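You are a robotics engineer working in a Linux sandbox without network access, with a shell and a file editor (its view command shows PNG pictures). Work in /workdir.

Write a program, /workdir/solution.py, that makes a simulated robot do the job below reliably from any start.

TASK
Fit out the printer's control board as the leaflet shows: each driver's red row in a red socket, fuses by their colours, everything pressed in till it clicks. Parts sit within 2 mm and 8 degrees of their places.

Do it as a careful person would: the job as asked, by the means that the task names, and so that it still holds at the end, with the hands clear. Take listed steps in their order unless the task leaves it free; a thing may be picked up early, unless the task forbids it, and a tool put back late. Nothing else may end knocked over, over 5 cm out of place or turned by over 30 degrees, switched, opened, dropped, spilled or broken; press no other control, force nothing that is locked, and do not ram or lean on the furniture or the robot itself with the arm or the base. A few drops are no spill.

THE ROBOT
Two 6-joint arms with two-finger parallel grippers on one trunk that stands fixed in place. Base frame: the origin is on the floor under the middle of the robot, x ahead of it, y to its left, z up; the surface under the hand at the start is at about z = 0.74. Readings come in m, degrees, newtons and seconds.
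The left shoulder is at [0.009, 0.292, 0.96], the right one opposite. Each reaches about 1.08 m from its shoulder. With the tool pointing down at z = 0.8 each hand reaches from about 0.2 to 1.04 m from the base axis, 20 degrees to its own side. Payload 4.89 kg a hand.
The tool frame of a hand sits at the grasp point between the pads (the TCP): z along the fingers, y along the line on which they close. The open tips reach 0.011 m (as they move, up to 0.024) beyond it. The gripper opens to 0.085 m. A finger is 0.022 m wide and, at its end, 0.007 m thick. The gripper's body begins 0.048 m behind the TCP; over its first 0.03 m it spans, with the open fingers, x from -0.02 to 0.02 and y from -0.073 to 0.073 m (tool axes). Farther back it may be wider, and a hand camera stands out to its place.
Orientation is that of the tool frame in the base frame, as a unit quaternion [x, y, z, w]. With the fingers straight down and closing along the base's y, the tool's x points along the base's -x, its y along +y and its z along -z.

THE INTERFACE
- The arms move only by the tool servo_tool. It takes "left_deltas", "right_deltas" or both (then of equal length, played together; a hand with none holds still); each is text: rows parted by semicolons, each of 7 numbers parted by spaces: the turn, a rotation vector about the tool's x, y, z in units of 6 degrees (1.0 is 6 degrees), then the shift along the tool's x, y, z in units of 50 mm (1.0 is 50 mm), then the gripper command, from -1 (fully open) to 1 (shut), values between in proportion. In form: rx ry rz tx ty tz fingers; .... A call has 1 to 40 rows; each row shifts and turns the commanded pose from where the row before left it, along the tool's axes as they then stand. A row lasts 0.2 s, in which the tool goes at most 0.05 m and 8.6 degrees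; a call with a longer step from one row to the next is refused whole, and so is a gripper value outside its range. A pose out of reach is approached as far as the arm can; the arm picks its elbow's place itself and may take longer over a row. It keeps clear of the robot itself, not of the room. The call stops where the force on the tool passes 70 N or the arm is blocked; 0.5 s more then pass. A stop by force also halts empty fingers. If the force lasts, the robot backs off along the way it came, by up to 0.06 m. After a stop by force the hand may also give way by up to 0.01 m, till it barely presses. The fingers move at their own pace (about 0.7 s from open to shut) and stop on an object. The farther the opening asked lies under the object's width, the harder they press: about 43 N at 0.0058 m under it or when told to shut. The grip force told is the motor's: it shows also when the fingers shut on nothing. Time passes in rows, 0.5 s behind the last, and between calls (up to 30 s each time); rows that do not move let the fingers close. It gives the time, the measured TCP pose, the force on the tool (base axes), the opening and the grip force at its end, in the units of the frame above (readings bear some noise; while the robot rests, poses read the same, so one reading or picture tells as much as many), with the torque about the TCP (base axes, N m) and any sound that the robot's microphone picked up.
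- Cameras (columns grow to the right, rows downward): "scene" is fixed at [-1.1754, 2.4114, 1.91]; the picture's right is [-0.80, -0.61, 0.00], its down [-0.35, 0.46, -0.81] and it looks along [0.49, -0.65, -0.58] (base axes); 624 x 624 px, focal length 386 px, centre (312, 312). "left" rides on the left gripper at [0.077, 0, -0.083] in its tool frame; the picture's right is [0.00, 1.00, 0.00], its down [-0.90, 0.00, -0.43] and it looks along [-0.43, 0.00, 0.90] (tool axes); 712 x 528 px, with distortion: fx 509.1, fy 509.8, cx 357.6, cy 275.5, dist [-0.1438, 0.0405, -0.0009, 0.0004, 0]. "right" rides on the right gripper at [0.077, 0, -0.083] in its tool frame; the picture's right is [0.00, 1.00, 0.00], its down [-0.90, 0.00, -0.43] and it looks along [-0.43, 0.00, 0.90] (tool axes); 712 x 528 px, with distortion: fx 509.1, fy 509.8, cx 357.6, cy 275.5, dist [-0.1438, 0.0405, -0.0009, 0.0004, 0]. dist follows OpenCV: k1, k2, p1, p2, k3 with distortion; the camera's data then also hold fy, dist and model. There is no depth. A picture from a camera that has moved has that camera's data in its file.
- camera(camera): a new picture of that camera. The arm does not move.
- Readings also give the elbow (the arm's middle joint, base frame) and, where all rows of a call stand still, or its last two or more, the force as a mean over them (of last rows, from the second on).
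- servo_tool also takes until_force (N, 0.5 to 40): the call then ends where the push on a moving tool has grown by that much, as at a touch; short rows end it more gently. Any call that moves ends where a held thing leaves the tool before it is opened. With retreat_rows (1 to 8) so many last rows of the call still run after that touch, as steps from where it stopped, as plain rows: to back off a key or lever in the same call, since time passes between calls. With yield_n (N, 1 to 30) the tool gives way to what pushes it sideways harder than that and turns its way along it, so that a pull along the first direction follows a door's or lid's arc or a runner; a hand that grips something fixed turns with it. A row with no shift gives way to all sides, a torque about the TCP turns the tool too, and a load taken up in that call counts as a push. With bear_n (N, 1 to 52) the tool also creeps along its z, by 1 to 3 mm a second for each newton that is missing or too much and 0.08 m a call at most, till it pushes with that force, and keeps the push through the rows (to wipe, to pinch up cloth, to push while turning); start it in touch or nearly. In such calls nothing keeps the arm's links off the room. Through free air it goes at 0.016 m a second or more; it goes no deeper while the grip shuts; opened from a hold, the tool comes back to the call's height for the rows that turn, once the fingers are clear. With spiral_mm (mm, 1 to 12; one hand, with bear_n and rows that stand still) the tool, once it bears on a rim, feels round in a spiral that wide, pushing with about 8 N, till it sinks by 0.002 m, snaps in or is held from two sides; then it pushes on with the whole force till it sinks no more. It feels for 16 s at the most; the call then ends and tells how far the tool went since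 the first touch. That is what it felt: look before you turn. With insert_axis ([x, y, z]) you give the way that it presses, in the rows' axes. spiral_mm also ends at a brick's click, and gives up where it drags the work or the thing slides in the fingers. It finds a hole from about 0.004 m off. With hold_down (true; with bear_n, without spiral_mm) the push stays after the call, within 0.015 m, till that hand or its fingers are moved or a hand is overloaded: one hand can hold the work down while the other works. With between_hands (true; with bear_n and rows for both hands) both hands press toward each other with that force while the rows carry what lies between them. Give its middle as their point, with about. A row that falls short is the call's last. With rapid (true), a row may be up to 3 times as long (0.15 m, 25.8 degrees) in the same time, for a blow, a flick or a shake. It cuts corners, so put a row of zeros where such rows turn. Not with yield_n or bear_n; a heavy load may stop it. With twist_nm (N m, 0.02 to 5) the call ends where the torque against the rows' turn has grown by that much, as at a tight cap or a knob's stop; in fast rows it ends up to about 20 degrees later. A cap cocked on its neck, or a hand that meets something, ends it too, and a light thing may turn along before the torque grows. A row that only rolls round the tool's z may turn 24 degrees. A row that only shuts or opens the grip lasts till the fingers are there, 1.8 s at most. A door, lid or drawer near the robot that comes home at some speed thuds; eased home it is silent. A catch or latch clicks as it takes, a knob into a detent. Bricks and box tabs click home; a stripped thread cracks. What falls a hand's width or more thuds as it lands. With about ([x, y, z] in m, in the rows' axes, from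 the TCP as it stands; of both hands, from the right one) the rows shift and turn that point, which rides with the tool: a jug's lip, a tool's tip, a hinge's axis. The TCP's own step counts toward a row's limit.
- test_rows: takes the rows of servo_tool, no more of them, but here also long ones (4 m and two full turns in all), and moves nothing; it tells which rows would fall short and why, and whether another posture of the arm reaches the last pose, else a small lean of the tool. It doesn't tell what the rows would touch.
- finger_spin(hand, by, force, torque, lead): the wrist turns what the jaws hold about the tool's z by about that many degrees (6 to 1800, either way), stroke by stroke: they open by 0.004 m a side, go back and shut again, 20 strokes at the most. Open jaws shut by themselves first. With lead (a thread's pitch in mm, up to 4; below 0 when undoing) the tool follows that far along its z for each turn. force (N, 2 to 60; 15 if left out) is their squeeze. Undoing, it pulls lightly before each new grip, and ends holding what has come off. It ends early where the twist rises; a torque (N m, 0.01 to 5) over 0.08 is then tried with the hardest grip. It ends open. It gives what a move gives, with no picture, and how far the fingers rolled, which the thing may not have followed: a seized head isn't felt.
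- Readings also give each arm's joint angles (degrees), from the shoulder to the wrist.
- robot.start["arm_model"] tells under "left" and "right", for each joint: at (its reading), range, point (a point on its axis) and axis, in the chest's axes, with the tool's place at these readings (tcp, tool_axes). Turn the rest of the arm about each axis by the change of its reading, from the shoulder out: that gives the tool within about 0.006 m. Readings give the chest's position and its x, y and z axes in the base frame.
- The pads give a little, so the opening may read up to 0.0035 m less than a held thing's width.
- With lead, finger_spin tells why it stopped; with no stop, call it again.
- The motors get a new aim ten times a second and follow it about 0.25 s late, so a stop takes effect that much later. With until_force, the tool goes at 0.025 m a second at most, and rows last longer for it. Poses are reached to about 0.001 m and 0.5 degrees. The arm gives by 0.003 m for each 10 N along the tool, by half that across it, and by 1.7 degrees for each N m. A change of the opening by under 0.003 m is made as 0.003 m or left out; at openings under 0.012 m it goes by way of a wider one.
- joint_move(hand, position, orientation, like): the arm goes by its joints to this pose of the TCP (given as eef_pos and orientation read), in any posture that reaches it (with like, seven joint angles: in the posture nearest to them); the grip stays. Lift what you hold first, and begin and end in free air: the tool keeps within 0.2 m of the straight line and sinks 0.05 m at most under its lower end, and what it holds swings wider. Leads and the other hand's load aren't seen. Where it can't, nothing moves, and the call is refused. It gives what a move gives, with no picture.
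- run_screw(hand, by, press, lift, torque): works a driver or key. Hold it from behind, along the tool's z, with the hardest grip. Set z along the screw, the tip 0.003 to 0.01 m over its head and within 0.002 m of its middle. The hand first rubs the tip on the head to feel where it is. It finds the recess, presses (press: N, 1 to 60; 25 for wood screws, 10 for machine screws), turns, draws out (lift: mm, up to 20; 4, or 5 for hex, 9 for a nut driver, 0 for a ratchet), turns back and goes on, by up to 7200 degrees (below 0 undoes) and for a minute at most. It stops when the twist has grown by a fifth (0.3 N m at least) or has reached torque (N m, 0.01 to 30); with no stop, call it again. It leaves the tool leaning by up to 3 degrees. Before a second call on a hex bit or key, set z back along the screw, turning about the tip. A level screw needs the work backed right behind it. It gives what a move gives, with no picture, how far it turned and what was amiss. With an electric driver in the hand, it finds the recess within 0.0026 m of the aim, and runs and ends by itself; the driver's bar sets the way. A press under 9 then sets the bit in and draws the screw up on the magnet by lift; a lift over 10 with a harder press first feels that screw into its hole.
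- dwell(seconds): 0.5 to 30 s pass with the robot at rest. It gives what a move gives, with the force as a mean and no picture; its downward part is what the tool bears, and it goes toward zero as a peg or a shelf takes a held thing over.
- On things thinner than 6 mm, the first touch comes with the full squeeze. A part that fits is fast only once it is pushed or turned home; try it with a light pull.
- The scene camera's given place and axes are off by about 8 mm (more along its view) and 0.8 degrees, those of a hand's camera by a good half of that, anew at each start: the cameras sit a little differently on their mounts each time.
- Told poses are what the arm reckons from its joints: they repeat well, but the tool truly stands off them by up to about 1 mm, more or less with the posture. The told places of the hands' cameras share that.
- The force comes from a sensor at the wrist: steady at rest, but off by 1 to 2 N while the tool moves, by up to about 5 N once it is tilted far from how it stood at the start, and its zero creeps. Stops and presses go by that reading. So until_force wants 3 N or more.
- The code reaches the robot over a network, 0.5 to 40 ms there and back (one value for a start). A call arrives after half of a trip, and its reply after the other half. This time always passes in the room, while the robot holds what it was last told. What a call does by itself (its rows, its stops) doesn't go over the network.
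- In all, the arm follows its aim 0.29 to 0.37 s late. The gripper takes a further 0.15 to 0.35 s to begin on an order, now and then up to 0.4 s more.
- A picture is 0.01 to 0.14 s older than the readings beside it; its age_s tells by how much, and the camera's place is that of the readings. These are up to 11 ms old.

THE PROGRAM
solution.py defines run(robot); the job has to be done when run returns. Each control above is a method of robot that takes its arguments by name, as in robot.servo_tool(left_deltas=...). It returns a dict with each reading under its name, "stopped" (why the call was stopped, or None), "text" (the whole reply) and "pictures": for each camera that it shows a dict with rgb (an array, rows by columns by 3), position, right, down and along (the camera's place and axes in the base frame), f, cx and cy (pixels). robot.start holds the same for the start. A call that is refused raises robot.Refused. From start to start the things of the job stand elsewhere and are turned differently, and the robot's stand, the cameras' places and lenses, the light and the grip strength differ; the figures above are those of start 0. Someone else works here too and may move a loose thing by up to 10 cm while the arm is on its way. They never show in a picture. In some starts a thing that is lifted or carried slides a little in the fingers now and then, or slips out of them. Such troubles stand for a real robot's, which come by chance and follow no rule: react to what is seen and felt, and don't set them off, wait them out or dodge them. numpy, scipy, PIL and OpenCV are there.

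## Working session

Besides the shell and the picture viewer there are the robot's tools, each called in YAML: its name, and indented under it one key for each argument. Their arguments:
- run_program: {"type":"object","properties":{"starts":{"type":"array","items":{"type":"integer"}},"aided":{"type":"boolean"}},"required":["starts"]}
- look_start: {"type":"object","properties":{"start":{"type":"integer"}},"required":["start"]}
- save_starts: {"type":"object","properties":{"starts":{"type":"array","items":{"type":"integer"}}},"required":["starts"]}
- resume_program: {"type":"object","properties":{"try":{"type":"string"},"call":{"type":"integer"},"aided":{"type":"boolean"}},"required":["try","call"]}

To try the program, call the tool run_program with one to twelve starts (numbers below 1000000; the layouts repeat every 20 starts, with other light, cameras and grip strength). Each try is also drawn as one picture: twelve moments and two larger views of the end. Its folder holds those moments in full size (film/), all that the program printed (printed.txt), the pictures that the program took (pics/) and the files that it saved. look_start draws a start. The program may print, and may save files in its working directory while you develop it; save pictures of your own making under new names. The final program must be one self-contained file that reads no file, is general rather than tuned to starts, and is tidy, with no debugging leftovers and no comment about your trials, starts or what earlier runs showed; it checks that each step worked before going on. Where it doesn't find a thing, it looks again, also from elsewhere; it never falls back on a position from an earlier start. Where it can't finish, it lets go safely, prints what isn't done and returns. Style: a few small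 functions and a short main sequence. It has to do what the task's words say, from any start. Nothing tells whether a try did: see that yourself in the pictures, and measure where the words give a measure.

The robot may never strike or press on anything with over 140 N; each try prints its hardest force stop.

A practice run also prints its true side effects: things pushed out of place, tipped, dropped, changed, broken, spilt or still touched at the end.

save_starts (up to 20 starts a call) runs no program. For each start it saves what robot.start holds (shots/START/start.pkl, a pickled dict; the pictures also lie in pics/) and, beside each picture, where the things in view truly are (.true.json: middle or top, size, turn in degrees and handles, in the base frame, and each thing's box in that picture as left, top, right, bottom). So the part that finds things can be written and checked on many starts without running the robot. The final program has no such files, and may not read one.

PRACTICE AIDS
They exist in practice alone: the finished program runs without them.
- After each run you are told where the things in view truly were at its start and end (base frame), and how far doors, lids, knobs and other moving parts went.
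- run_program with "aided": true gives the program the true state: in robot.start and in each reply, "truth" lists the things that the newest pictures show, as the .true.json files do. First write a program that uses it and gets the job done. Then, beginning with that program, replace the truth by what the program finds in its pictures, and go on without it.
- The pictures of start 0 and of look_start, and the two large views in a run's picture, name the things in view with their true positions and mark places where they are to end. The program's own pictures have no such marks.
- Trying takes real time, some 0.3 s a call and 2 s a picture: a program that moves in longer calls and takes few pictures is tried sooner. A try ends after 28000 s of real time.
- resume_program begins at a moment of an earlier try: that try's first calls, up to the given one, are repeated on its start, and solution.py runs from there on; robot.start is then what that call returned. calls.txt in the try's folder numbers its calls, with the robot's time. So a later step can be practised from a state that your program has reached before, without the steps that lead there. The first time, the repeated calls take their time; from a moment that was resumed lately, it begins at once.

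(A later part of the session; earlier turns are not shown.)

View /workdir/v/122b.png

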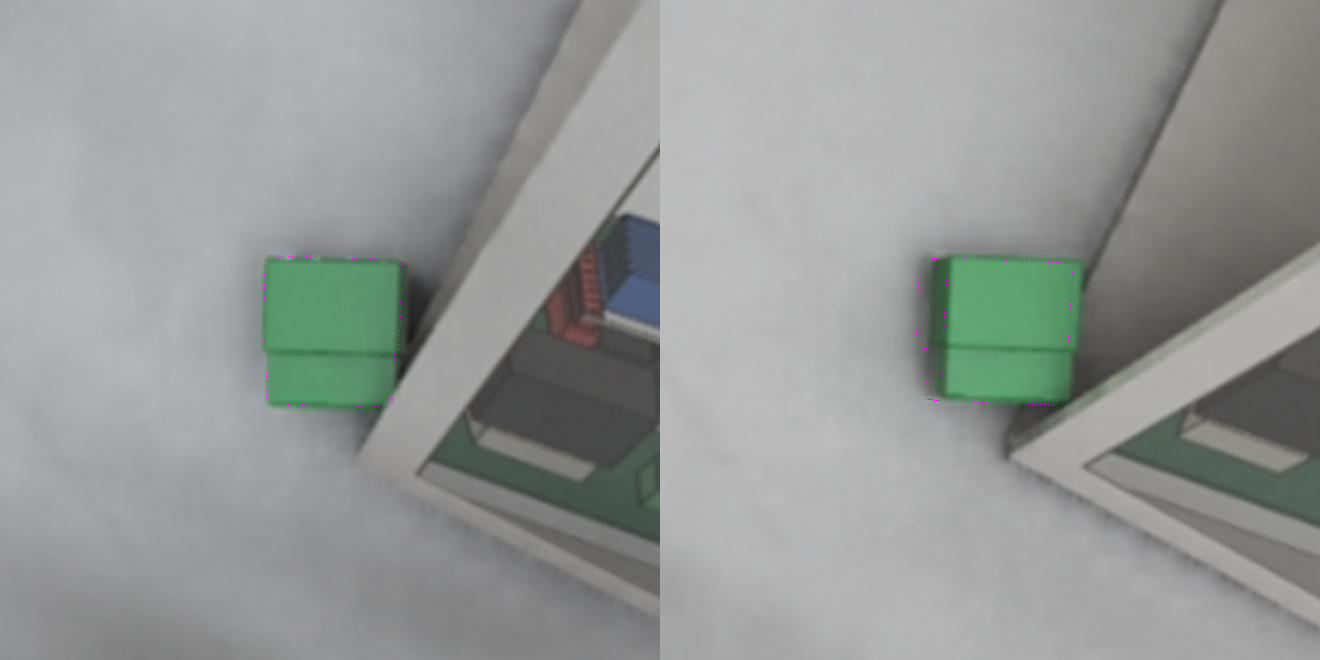

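```bash
cd /workdir && cmp solution.py bak/final_048.py && echo same && wc -l src/*.py && diff -r src bak/src_048 && echo srcsame; ls
```

```text
same
   30 src/00_head.py
  166 src/10_geom.py
  139 src/20_models.py
  315 src/30_vision.py
  198 src/35_table.py
  133 src/40_arm.py
  217 src/50_bench.py
  166 src/60_plan.py
  241 src/70_act.py
  136 src/90_main.py
 1741 total
srcsame
bak
dev
notes.txt
pics
runs
shots
solution.py
src
start0
v
```

```bash
cd /workdir && cat src/60_plan.py
```

```text
# ---------------------------------------------------------------- planning

ROLLS = pose(), pose(rotation=turn(Z, 180))


@dataclass
class Carry:
    """One way to carry a part: the tool's pose in the part's frame, the width held, and where the part goes."""
    cost: float
    grip: np.ndarray = None
    width: float = 0.0
    goal: Thing = None
    play: float = 7 * MM

    @property
    def opening(self):
        return max(self.width + self.play, 13 * MM)


def both_ways(carry):
    return [replace(carry, grip=carry.grip @ roll) for roll in ROLLS]


def approach(tool):
    """The steepest way up along the pads."""
    return unit(Z - tool[:3, 1] * tool[2, 1])


def grips(thing, goal, seating):
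    """The carries by the part's handles whose fingertips keep off what it rests on now and at the goal."""
    ups, found = [thing.pose[2, :3], goal.pose[2, :3]], []
    for rank, (closing, height, width, lowest) in enumerate(thing.shape.handles):
        if seating and lowest is None or np.abs(ups @ closing).max() > 0.45:
            continue
        centre, width = height * MM * Z, width * MM
        floors = [(up, (thing.shape.corners @ up).min() + 1.2 * MM) for up in ups]
        floors += [(Z, (lowest + 2 * (not seating)) * MM)] if lowest else []
        tips = np.array(list(product((-0.011, 0.011), (-width / 2 - 0.011, width / 2 + 0.011), (0,))))
        for degrees in range(-24, 25, 3) if seating else range(-78, 79, 3):
            along = turn(closing, degrees) @ unit(closing * (closing @ ups[1]) - ups[1])
            tilt = angle(along, -ups[0])
            if tilt > 79:
                continue
            frame, tip = axes(along, np.cross(closing, along)), centre + 7 * MM * along
            for up, level in floors * 4:
                away = up - closing * (closing @ up)
                tip = tip + away / (away @ up) * max(level - ((tip + tips @ frame.T) @ up).min(), 0)
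            x, _, z = (centre - tip) @ frame / MM
            on_pad = min(11 - abs(x), -z, 5)
            leaning = (tilt / 45) ** 2 + (degrees / (14 if seating else 45)) ** 2
            cost = 0.5 * rank + 3 * closing[2] + leaning + 0.4 * (5 - on_pad)
            if on_pad > 0.3:
                found += both_ways(Carry(cost, pose(tip - fingertip(width) * along, frame), width, goal))
    return found


def pinches(thing, goal):
    """The carries that get a part out of a tight place by whatever of it the pads can squeeze."""
    part, up, found = thing.shape, thing.pose[2, :3], []
    closings = [*np.eye(3)[np.abs(up) < 0.65], *(heading(yaw) @ thing.pose[:3, :3] for yaw in range(0, 180, 15))]
    for closing, lean, aside, depth in product(closings, range(-60, 61, 20), range(-15, 16, 5), range(7, -9, -3)):
        along = turn(closing, lean) @ unit(closing * (closing @ up) - up)
        frame = axes(along, np.cross(closing, along))
        tip = part.middle + frame @ (aside, 0, depth) * MM
        points = (np.r_[part.corners, part.outline[0]] - tip) @ frame / MM
        bite = np.minimum(11 - np.abs(points[:, 0]), -points[:, 2])
        across = points[bite > 0, 1]
        low, high = across.min(initial=0), across.max(initial=0)
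        touched = [points[(bite > 0.7) & (np.abs(points[:, 1] - side) < 0.4)][:, ::2] for side in (low, high)]
        if high - low > 4 and all(map(len, touched)):
            skew = cdist(*touched).min() / (high - low)
            cost = (lean / 30) ** 2 + (aside / 7) ** 2 + 0.3 * (7 - depth) + 10 * skew + 15 * (1 - np.abs(closing).max())
            grip = pose(tip + frame[:, 1] * (low + high) / 2 * MM - fingertip((high - low) * MM) * along, frame)
            for play, more in ((7, 0), (3.5, 2)):
                found += both_ways(Carry(cost + more, grip, (high - low) * MM, goal, play * MM))
    return found


def hindrance(bench, tool, gap, scene):
    """A cost for having the hand there: infinite if it cannot be, 0 with plenty of room."""
    arm, hand = bench.arm, hand_at(tool, gap)
    if not (arm.reaches(tool) and arm.reaches(bench.raised(tool), 0)):
        return np.inf
    bulk = arm.bulk(tool)
    points = np.r_[hand.points, bulk]
    if (bench.table.clearance(points) < 0.7 * MM or hand.room(scene, MM) < 0.7 * MM
            or bench.board.clearance(bulk, 0.01) < 0.01):
        return np.inf
    tight = 1 - hand.at(shifted(tool, 4 * MM * Z)).room(scene, 5 * MM) / (5 * MM)
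    on_plate = 1 - hand.room([Thing(RACK, shifted(bench.rack.pose, 2 * MM * Z))], 2 * MM) / (2 * MM) if bench.rack else 0
    failed = sum(distance(tool, T) < 0.03 and swivel(tool, T @ roll) < 25 for T, roll in product(bench.failures, ROLLS))
    cluttered = 6 * (bench.table.intrusion(points, 0.012) > 0) + 150 * bench.table.intrusion(points, MM)
    return (6 * tight ** 2 + cluttered + 15 * on_plate + 2 * (not arm.reaches(tool, 15 * MM))
            + 100 * max(bench.lift(points, TABLE_Z), 0) + 5 * failed)


def best_carry(bench, thing, carries, scene, limit):
    """The cheapest of the carries, with what hinders it at both ends, if that costs less than the limit."""
    best = Carry(limit)
    for carry in sorted(carries, key=lambda carry: carry.cost):
        for end in (thing, carry.goal):
            tool = end.pose @ carry.grip
            if carry.cost < best.cost:
                carry.cost += hindrance(bench, tool, carry.opening, scene)
            hands = (hand_at(shifted(tool, back * MM * approach(tool)), carry.opening) for back in (0, 5, 10, 20))
            if carry.cost < best.cost and any(hand.room([end, *scene], MM) < 0.7 * MM for hand in hands):
                carry.cost = np.inf
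        best = min(best, carry, key=lambda carry: carry.cost)
    return best if best.goal else Carry(np.inf)


def find_station(bench, scene):
    """A pose on the table near its edge, with free room around, where the hand can come in nearly level."""
    table, options, best = bench.table, [], (np.inf, None)
    level = pose((-0.016, 0, 0.02), turn(Y, -77) @ DOWN)
    for side, yaw, depth in product(np.arange(*table.ends, 0.015), range(-30, 31, 10), (68, 60, 52)):
        station = table.pose @ pose((depth * MM, side, 0), turn(Z, yaw))
        room = min(thing.clearance(station[None, :3, 3], 0.07) for thing in scene)
        if room > 0.025 and bench.arm.reaches(station @ level, 0.01):
            options.append((40 * (0.07 - room) + abs(yaw) / 30 + 5 * abs(side) + (68 - depth) / 10, station))
    for cost, station in sorted(options, key=lambda option: option[0]):
        if cost < best[0]:
            tools = [shifted(station @ level, slack * table.pose[:3, 0]) for slack in (0, 2 * MM)]
            cost += max(hindrance(bench, tool, 0.03, scene) for tool in tools)
            best = min(best, (cost, station), key=lambda option: option[0])
    if best[1] is None:
        raise Trouble("there is no free place near the table's edge")
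    return best[1]


def seated(board, seat):
    """The seat's part in each way that it may sit on the board."""
    thing = Thing(seat.part, board.pose @ pose(np.array(seat.place) * MM))
    return [thing] if seat.part.keyed else [thing, thing.reversed]


def plan(bench, thing, seat, regrasp=5):
    """The next carry on the cheapest way to the seat, by way of up to two stops, and whether it is the last."""
    scene = bench.scene(thing)

    def onward(start, ends, best, ways=grips):
        for rest_of_way, end in sorted(ends, key=lambda pair: pair[0]):
            if rest_of_way < best.cost:
                carry = best_carry(bench, start, ways(start, end, rest_of_way == 0), scene, best.cost - rest_of_way)
                best = min(best, replace(carry, cost=carry.cost + rest_of_way), key=lambda carry: carry.cost)
        return best

    ends = seats = [(0, goal) for goal in seated(bench.board, seat)]
    best = onward(thing, seats, Carry(np.inf))
    if best.cost > 2 * regrasp and thing.shape is not FAN_MOUNT:
        station = find_station(bench, scene)
        places = [station @ pose(rotation=turn(Z, yaw)) for yaw in range(0, 360, 90)]
        stops = [thing.at(place @ rest) for rest in thing.shape.rests for place in places]
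        for _ in range(2):
            ends = [(onward(stop, ends, Carry(best.cost - regrasp)), stop) for stop in stops]
            ends = [(carry.cost + regrasp, stop) for carry, stop in ends if carry.goal]
            best = onward(thing, ends, best)
        foot = np.r_[thing.middle[:2], thing.corners[:, 2].min() - MM]
        if np.linalg.norm(station[:3, 3] - foot) > 0.03:
            anyhow = [(6 * regrasp, thing.at(place @ shifted(thing.pose, -foot))) for place in places]
            best = onward(thing, anyhow, best, lambda start, end, _: pinches(start, end))
    if not best.goal:
        raise Trouble("there is no way to take hold of it")
    return best, any(best.goal is goal for _, goal in seats)
```

```bash
cd /workdir && cat src/35_table.py src/50_bench.py
```

```text
# ---------------------------------------------------------------- the table

class Table:
    """The table top with the leaflet. Its frame lies on the front edge, with x pointing away from the robot."""
    DEPTH, CELL, CLUTTER_HEIGHT = 0.52, 2 * MM, 0.065

    def __init__(self, views, board):
        centre, steps = np.r_[board.middle[:2], TABLE_Z], np.arange(-0.5, 0.5, 4 * MM)
        cells = plane(steps, steps)
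        pale = np.sign(mosaic(views, centre + cells, [board], lambda view: view.bare - 0.5))
        edges = []
        for yaw in bearing(centre) + np.arange(-50, 50, 0.5):
            profile = np.histogram(cells @ heading(yaw), steps[steps < 0], weights=pale)[0]
            rise = np.correlate(profile, np.repeat([-1, 1], 4))
            edges.append((rise.max(), yaw, steps[rise.argmax() + 4]))
        _, self.yaw, offset = max(edges)
        self.pose = pose(centre + offset * heading(self.yaw), turn(Z, self.yaw))
        front = apply(inverse(self.pose), centre + cells[pale > 0])
        front = front[np.abs(front[:, 0] - 0.03) < 0.02]
        if len(front) < 100:
            raise Trouble("the table's edge is not to be seen")
        self.ends = np.percentile(front[:, 1], [0.5, 99.5])
        self.cells = apply(self.pose, plane(np.arange(0, self.DEPTH, self.CELL), np.arange(-0.5, 0.5, self.CELL)))
        self.free = np.ones(self.cells.shape[:2])
        self.leaflet = self.find_leaflet(views, board)

    def stencil(self, image, stripes, yaws):
        """For each yaw, (score, pose) where all stripes(across, along in mm) match the cells' image, best first."""
        steps, guesses = np.arange(-115, 116) * self.CELL, []
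        for yaw in yaws:
            across, along, _ = np.moveaxis(plane(steps, steps) @ turn(Z, yaw) / MM, -1, 0)
            matches = [cv2.filter2D(image, -1, stripe, borderType=cv2.BORDER_CONSTANT)
                       for stripe in stripes(across, along)]
            _, score, _, (column, row) = cv2.minMaxLoc(np.sqrt(np.maximum(matches, 0)).sum(0))
            guesses.append((score, pose(self.cells[row, column], turn(Z, self.yaw + yaw))))
        return sorted(guesses, key=lambda guess: -guess[0])

    def find_leaflet(self, views, board):
        """The leaflet's leaning face, known by the dark line at its foot. Unseen, it may be anywhere along the back."""
        def line(across, along):
            return [np.select([np.abs(along) < 210, np.abs(along) < 225], [1, -3])
                    * np.select([np.abs(across) < 2, (np.abs(across + 8) < 4) & (np.abs(along) < 210)], [1, -0.5])]

        dark = mosaic(views, self.cells, [board], lambda view: np.minimum(10 * darkness(view, 9), 1))
        dark[:int(0.3 / self.CELL)] = 0
        (score, foot), width = self.stencil(dark, line, np.arange(-25, 25, 0.5))[0], 430
        note("leaflet", score, foot[:2, 3] * 1e3, bearing(foot[:3, 0]))  # DBG
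        if score < 12:
            foot, width = self.pose @ pose(max(0.41, apply(inverse(self.pose), board.corners)[:, 0].max()) * X), 4000
        return Thing(Shape([("white", (0, 2), span(0, width), (0, 297))]), foot @ pose(rotation=turn(Y, 25)))

    def blank_floor(self, views):
        """Blank out what the views show beyond the front edge: the floor has the tints of several parts."""
        for view in views:
            depth = apply(inverse(self.pose), view.on_level(view.pixels, TABLE_Z))[..., 0]
            view.tint[depth < 2 * MM] = TINTS.index("blank")

    def holds(self, point):
        depth, side, _ = apply(inverse(self.pose), point)
        return 0 < depth < self.DEPTH and abs(side) < 0.5

    def map_clutter(self, views, scene):
        """Note the large coloured patches that no known thing accounts for."""
        coloured = np.uint8(mosaic(views, self.cells, scene, lambda view: view.tint > 1) > 0.6)
        clutter = cv2.morphologyEx(coloured, cv2.MORPH_OPEN, np.ones((7, 7)))
        self.free = np.minimum(cv2.distanceTransform(1 - clutter, cv2.DIST_L2, 3) * self.CELL, 1)

    def overhang(self, points):
        """How far each point is out over the floor. Beyond its ends the table may have neighbours."""
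        depth, side, _ = apply(inverse(self.pose), points).T
        return np.minimum(-depth, np.minimum(side - self.ends[0], self.ends[1] - side) - 0.015)

    def clearance(self, points):
        """How far the points keep from the table, its neighbours and the leaflet."""
        from_top = np.maximum(points[:, 2] - TABLE_Z, self.overhang(points) - 5 * MM)
        return min(from_top.min(), -self.under_leaflet(points).max())

    def under_leaflet(self, points):
        """How far each point would have to rise to be clear of the leaflet."""
        behind, side, _ = apply(inverse(self.leaflet.pose), points).T
        return np.minimum(2.4 * (behind + 5 * MM), 4 * (self.leaflet.shape.size[1] / 2 + 5 * MM - np.abs(side)))

    def cell(self, points):
        """The rows and columns of the cells under the points."""
        depth, side, _ = apply(inverse(self.pose), points).T
        return tuple(np.clip(np.c_[depth, side + 0.5] // self.CELL, 0, np.array(self.free.shape) - 1).astype(int).T)

    def intrusion(self, points, margin):
        """How far the points dip below the top of any clutter within that margin of them."""
        return (TABLE_Z + self.CLUTTER_HEIGHT - points[self.free[self.cell(points)] < margin, 2]).max(initial=0)

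    @lru_cache(1)
    def relief(self, *scene):
        """For each cell, the top of the highest thing within 12 mm of it."""
        tops = np.float32(TABLE_Z + self.CLUTTER_HEIGHT * (self.free < 0.02))
        for box in np.concatenate([thing.corners for thing in scene]).reshape(-1, 8, 3):
            outline = cv2.convexHull(np.int32(np.column_stack(self.cell(box)[::-1])))
            tops = np.maximum(tops, cv2.fillConvexPoly(np.zeros_like(tops), outline, box[:, 2].max()))
        return cv2.dilate(tops, cv2.getStructuringElement(cv2.MORPH_ELLIPSE, (13, 13)))


def plane(xs, ys):
    return np.stack(np.broadcast_arrays(xs[:, None], ys, 0.0), -1)


def mosaic(views, cells, scene, image):
    """The mean of image(view) at each cell over the views that see it, and 0 where none does."""
    seen = np.array([view.sees(cells.reshape(-1, 3), scene).reshape(cells.shape[:2]) for view in views])
    values = [sample(np.float32(image(view)), view.project(cells)) for view in views]
    return (seen * values).sum(0) / np.maximum(seen.sum(0), 1)


def darkness(view, size):
    """From 0 to 1: how much darker than their surroundings the picture's features of under that many pixels are."""
    grey = view.rgb.mean(2) + 1e-3
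    return 1 - grey / cv2.morphologyEx(grey, cv2.MORPH_CLOSE, np.ones((size, size)))


def find_rack(views, table, scene):
    """The fuse rack, known by its three dark holders in a row, or None."""
    def holders(across, along):
        return [(np.abs(across) < 5) * np.select([np.abs(along - y) < 13, np.abs(along - y) < 26], [1.0, -1.0])
                for y in RACK_Y]

    dark = mosaic(views, table.cells + 0.01 * Z, scene, lambda view: np.minimum(darkness(view, 25), 0.5))
    dark = dark * (table.free > 0.04)
    guesses = distinct([Thing(RACK, T) for _, T in table.stencil(dark, holders, range(0, 180, 3))], 5)
    racks = [fit(views, guess, (0.01, 0.01, 2, 2, 2, 0.01), scene, (4, 3, 2)) for guess in guesses]
    rack = max(racks, key=lambda rack: edge_support(views, rack, scene))
    note("rack", show(rack), np.array([edge_support(views, r, scene) for r in racks]))  # DBG
    return Thing(FLAT_RACK, rack.pose) if edge_support(views, rack, scene) > 0.19 else None


def likeness(views, thing, scene):
    """How well the thing explains the pictures: 1 or more for the right part at the right pose."""
    return edge_support(views, thing, scene) + 0.15 * min(colour_support(views, thing, scene) / thing.shape.area, 4.5)


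def reversal(views, thing, scene):
    """How much better a keyed part fits the other way round. The two look so alike that each view may shift them."""
    def score(guess):
        return np.mean([likeness([view], fit([view], guess, (0.01, 0.01, 0.5, 1, 1, 0.01), scene, (6, 4, 3, 2)), scene)
                        for view in views])

    return score(thing.reversed) - score(thing) if thing.shape.keyed else 0


def settle(views, guesses, freedom, scene, reaches=(8, 5, 3, 2)):
    """(likeness, thing) for the guess that fits the views best, or (0, None) if none fits."""
    things = [fit(views, guess, freedom, scene, reaches) for guess in guesses]
    found = [(likeness(views, thing, scene), thing) for thing in things if edge_support(views, thing, scene) > 0.42]
    score, best = max(found, key=lambda pair: pair[0], default=(0, None))
    return score, best.reversed if best and reversal(views, best, scene) > 0.03 else best


def resting(view, part, spot, scene):
    """Likely poses for a part that rests on the table near the spot."""
    rests = [shifted(rest, TABLE_Z * Z) for rest in part.rests]
    guesses = distinct(search([view], part, rests, spot, 4 if part is FAN_MOUNT else 15, scene), 8)
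    return [guess for guess in guesses if colour_support([view], guess, scene) > 0.1 * part.area]


def askew(views, part, spot, scene):
    """(likeness, thing) for a part that lies near the spot at any height and in any attitude."""
    large, views = part is FAN_MOUNT, views[:1] + [view for view in views[1:] if view.inside(view.project(spot), 25)]
    ups = [up for up in product(range(-2, 3), repeat=3) if max(np.abs(up)) == 2 and (up[2] == 2 or not large)]
    rests = [pose(spot - R @ part.middle, R) for R in (axes(up, np.array([0.3, 0.5, 0.8])).T for up in ups)]
    guesses, best = distinct(search(views, part, rests, spot, 4 if large else 15, scene), 12), (0, None)
    for nearer in (0, 10 * MM * unit(views[0].camera[:3, 3] - spot)):
        if best[0] < 0.8:
            moved = [guess.at(shifted(guess.pose, nearer)) for guess in guesses]
            found = settle(views, moved, (10, 10, 10, 3, 3, 3), scene, (16, 12) * large + (8, 5, 3, 2))
            best = max(best, found, key=lambda pair: pair[0])
    return best


def apart(point, things):
    return all(np.hypot(*(point - thing.middle)[:2]) > 0.013 for thing in things)


def find_parts(views, table, scene, wanted):
    """The wanted parts that the pictures show best, and others that they only hint at, likeliest first."""
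    found, things, hints = [], [], []
    for part, view in product(PARTS, views):
        for spot in spots(view, part, TABLE_Z + 7 * MM) if part in wanted else ():
            new = apart(spot, [thing for score, thing in found if score > 1])
            if new and table.holds(spot) and view.sees(spot[None], scene, 12)[0]:
                guesses = resting(view, part, spot, scene)
                found.append(settle([view], guesses, (1, 1, 10, 2, 2, 0.5), scene, (5, 3, 2)))
                found += [(likeness([view], guess, scene) - 2, guess) for guess in guesses[:1]]
    for score, thing in sorted(found, key=lambda pair: -pair[0]):
        if thing and apart(thing.middle, things + hints):
            lacking = sum(other.shape is thing.shape for other in things) < wanted.count(thing.shape)
            (things if lacking and score > 0 else hints).append(thing)
            note("part" if thing in things else "hint", score, show(thing))  # DBG
    return things, hints


# ---------------------------------------------------------------- the bench

DOWN = axes(-Z, -X)


def righted(T, most=30):
    """The pose with the tool tilted by no more than that many degrees."""
    excess = angle(T[:3, 2], -Z) - most
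    return pose(T[:3, 3], turn(np.cross(Z, T[:3, 2]), excess) @ T[:3, :3]) if excess > 0 else T


class Bench:
    """The working arm, the seats that are still empty, and what is known of the table and the things on it."""

    def __init__(self, arm, board, seats):
        self.arm, self.board, self.seats = arm, board, seats
        self.table = self.rack = self.way_back = self.watched = None
        self.loose, self.hints, self.failures = [], [], []

    def scene(self, without=None):
        return [thing for thing in (self.board, self.rack, *self.loose) if thing and thing is not without]

    def lift(self, points, floor):
        """How far the points must rise to clear that height and the leaflet. Beyond the table's edge they may be lower."""
        if not self.table:
            return floor - points[:, 2].min()
        floor = floor - 4 * np.maximum(self.table.overhang(points) - 0.01, 0)
        return np.maximum(floor - points[:, 2], self.table.under_leaflet(points) + 0.01).max()

    def raised(self, T):
        """The pose at travelling height. An empty hand passes over everything, a part just clear of what is below."""
        arm = self.arm
        if not arm.held:
            return shifted(T, max(self.lift(np.r_[hand_at(T, 0.03).corners, arm.bulk(T)], SAFE_Z), 0) * Z)
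        hand, part = apply(T, hand_at(T, arm.gap).shape.cloud), apply(T @ arm.held.pose, arm.held.shape.cloud)
        points = np.r_[hand, part, arm.bulk(T)]
        return shifted(T, self.lift(points, self.table.relief(*self.scene())[self.table.cell(points)] + 0.01) * Z)

    def route(self, *stops):
        """Poses by way of the stops, each high enough for its neighbours too."""
        stops, step = [self.raised(T) for T in stops], 0.015 if self.arm.held else 0.028
        path = stops[:1] + [self.raised(T) for A, B in zip(stops, stops[1:]) for T in self.arm.between(A, B, step)]
        heights = maximum_filter1d([T[2, 3] for T in path], 3)
        return [shifted(T, (z - T[2, 3]) * Z) for T, z in zip(path, heights)] + stops[-1:]

    def routes(self, start, end):
        """Ways between two poses, best first. A tilted hand is righted on the spot, and parts go round the board."""
        arm, A, B = self.arm, righted(start), righted(end)
        found, way = [self.route(start, A, B, end)], arm.between(A, B, 0.01)
        for corner in apply(self.board.pose, np.array(list(product((-0.15, 0.15), (-0.105, 0.105), (0,))))):
            if arm.held and -self.table.overhang(corner[None])[0] > 0.05:
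                before, after = (np.linalg.norm(corner - T[:3, 3]) for T in (A, B))
                via = pose(corner, way[int(len(way) * before / (before + after))][:3, :3])
                found.append(self.route(start, A, via, B, end))
        yield from sorted(found, key=lambda path: sum((T[2, 3] - TABLE_Z) ** 2 for T in path))
        yield self.route(start, end)
        ahead = bearing((start + end)[:3, 3] / 2 - arm.base)
        yield self.route(start, pose([*(arm.base + 0.7 * heading(ahead))[:2], SAFE_Z + 0.04], turn(Z, ahead) @ DOWN), end)

    def travel(self, T):
        """Go up, and across to above the pose."""
        arm = self.arm
        for path in self.routes(arm.aim, T):
            if all(arm.reaches(P, 0) for P in path):
                break
        path = [P for A, B in zip([arm.aim] + path, path) for P in arm.between(A, B, 0.02 if arm.held else 0.03)]
        if not arm.play(path):
            raise Trouble(f"the way was blocked: {arm.reply['stopped']}")

    def look_from(self, target, options):
        """A view from the cheapest of the (cost, pose) options that the hand can take, if possible a clear one."""
        arm, around = self.arm, target + 0.012 * np.array([X, -X, Y, -Y])

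        def hidden(T):
            eye = apply(T, arm.lens[:3, 3])
            return target[2] < TABLE_Z + 0.03 and self.board.cast(eye, unit(around - eye))[1].any()

        for _, T in sorted(options, key=lambda option: option[0] + 100 * hidden(option[1])):
            if arm.reaches(T, 0.01) and self.lift(np.r_[hand_at(T, 0.085).corners, arm.bulk(T)], TABLE_Z) < -0.01:
                arm.opening = 0.085
                self.travel(T)
                return arm.look()
        raise Trouble("there is no view of the place")

    def look_at(self, target, away, earlier=(), lengthwise=np.zeros(3)):
        """A view of the target from about that far away: from above, or else unlike the earlier views."""
        arm, options = self.arm, []
        for yaw, pitch in product(range(0, 360, 15), range(-20, 51, 10)):
            R = turn(Z, yaw) @ turn(Y, pitch) @ DOWN
            line = R @ arm.lens[:3, :3] @ unit([0, -0.1, 1])
            T = pose(target - away * line - R @ arm.lens[:3, 3], R)
            T = shifted(T, line * distance(T, self.raised(T)) / line[2])
            news = [2 * min(angle(line, target - view.camera[:3, 3]), 35) + 0.4 * min(swivel(T, view.tool), 90)
                    for view in earlier]
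            crosswise = 30 * abs(heading(yaw) @ lengthwise)
            options.append((angle(line, -Z) + 0.15 * swivel(T, arm.aim) + crosswise - min(news, default=0), T))
        return self.look_from(target, options)

    def look_beside(self, view, target, sides):
        """A view from beside that one. The hand does not turn between them, so the arm errs alike."""
        places = view.tool[:3, 3] + view.range(target) * np.array([*sides, 0.3 * Y, -0.3 * Y]) @ view.camera[:3, :3].T
        return self.look_from(target, [(rank, pose(place, self.arm.aim[:3, :3])) for rank, place in enumerate(places)])

    def look_twice(self, target, away, earlier=()):
        view = self.look_at(target, away, earlier)
        return [view, self.look_beside(view, target, (0.45 * X, -0.45 * X))]


def choose_arm(robot, seats):
    """Look for the board with both hands. The nearer arm is to work, and the other makes room."""
    arms = [Arm(robot, side) for side in ("left", "right")]
    ahead = (arms[0].tool + arms[1].tool)[:3, 3] / 2 + 0.28 * X
    for aside, arm in product((0, -0.3, 0.3), arms):
        place = arm.aim[:3, 3]
        arm.move(pose(place, turn(Z, bearing(ahead + aside * Y - place)) @ turn(Y, -20) @ DOWN))
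        if board := find_board(arm.look(), BOARD):
            worker, idle = sorted(arms, key=lambda arm: np.linalg.norm(arm.base - board.middle))
            outward = 25 * np.sign(idle.base[1])
            idle.move(pose(idle.base + 0.45 * heading(outward) + 0.16 * Z, turn(Z, outward) @ DOWN))
            return Bench(worker, board, seats)
    raise Trouble("the board is not to be seen")


def calibrate(bench):
    """Correct the camera's mount so that four views from different sides agree about the board."""
    tried, sightings = [], []
    for _ in range(12):
        tried.append(bench.look_at(bench.board.pose[:3, 3], 0.25, tried))
        if board := find_board(tried[-1], BOARD):
            bench.board = board
            sightings.insert(0, (tried[-1], inverse(tried[-1].camera) @ board.pose))
            for others in combinations(sightings[1:], 3):
                if board := agree([sightings[0], *others]):
                    bench.board = board
                    return
    raise Trouble("the board does not show clearly")


def survey(bench, aside=0.0, deeper=0.0):
    """Map the table, and find the rack and the loose parts."""
    places = [(0.1, side) for side in (0.27, 0, -0.27)] + [(0.31 + deeper, side) for side in (-0.27, 0, 0.27)]
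    views = [bench.look_at(apply(bench.table.pose, np.array([depth, side + aside, 0])), 0.33) for depth, side in places]
    table = bench.table = Table(views, bench.board)
    table.blank_floor(views)
    scene = [bench.board, table.leaflet]
    bench.loose, bench.hints = find_parts(views, table, scene, [seat.part for seat in bench.seats])
    table.map_clutter(views, scene + bench.loose)
    bench.rack = find_rack(views, table, scene + bench.loose)
    keep("scene", *bench.scene(), table={k: v for k, v in vars(table).items() if k not in ('leaflet', 'cells')})  # DBG


def find_table(bench):
    """Look along the robot's side of the board for the table's front edge."""
    centre = np.r_[bench.board.middle[:2], TABLE_Z]
    ahead, left = heading(bearing(centre)), heading(bearing(centre) + 90)
    views = [bench.look_at(centre - 0.2 * ahead + side * left, 0.36) for side in (0.15, -0.15)]
    bench.table = Table(views, bench.board)


def locate_board(bench):
    """Find the board anew: it may have been moved."""
    for away, aside in ((0.3, 0), (0.42, 0), (0.42, 0.15), (0.42, -0.15)):
        view = bench.look_at(bench.board.middle + aside * bench.table.pose[:3, 1], away)
        if board := find_board(view, bench.board.shape):
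            bench.board = board
            break
    refit_board(bench, bench.look_twice(bench.board.pose[:3, 3], 0.25))


def refit_board(bench, views):
    """Fit the board to the views. The arm errs a little in each, so each is then shifted to agree with that board."""
    board = fit(views, levelled(bench.board), (0.05, 0.05, 2, 3, 3, 0.3))
    note("refit", (board.middle - bench.board.middle) * 1e3, edge_support(views, board))  # DBG
    for view in views:
        seen = fit([view], board, (0.1, 0.1, 0.3, 1.5, 1.5, 0.7), reaches=(5, 3, 2))
        view.told = board.pose @ inverse(seen.pose) @ view.told
    note("aligned", edge_support(views, board))  # DBG
    if edge_support(views, board) < 0.38:
        raise Trouble("the board is not where it was")
    bench.board = board


def view_board(bench):
    """Three views of the whole board, to which it is fitted."""
    centre = bench.board.pose[:3, 3]
    first = bench.look_at(centre, 0.23, lengthwise=bench.board.pose[:3, 0])
    views = [first] + [bench.look_beside(first, centre, (side * X, side * Y)) for side in (0.31, -0.31)]
    refit_board(bench, views)
    return views


def watch_board(bench, views):
    """Keep these views of the board as it is now, to tell later what has fallen on it."""
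    bench.watched = bench.board, views
    keep("watch", bench.board, ns=[v.n for v in views])  # DBG


def find_strays(bench, part):
    """Add the parts of that kind that have come to lie on the board since it was last watched."""
    earlier_board, earlier = bench.watched
    views = [bench.look_from(bench.board.pose[:3, 3], [(0, view.tool)]) for view in earlier]
    refit_board(bench, views)
    board = bench.board
    for view, then in zip(views, earlier):
        view.changed = changes(view, board, then, earlier_board)
    keep("strays", board, ns=[v.n for v in views], earlier=[v.n for v in earlier])  # DBG
    eye = views[0].camera[:3, 3]
    fitted = np.reshape([seated(board, seat)[0].middle for seat in SEATS if seat not in bench.seats], (-1, 3))
    for spot in spots(views[0], part, board.pose[2, 3] + 0.012):
        jutting = part is FAN_MOUNT and board.clearance(spot[None] - 0.02 * Z, 1) < part.radius / 2
        if jutting or board.cast(eye, unit([spot - eye]))[1].any():
            _, thing = askew(views, part, spot, [board])
            note("stray", spot * 1e3, _, thing and show(thing))  # DBG
            if thing and apart(thing.middle, bench.loose) and (cdist(fitted, [thing.middle]) > 8 * MM).all():
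                bench.loose.insert(0, thing)
```

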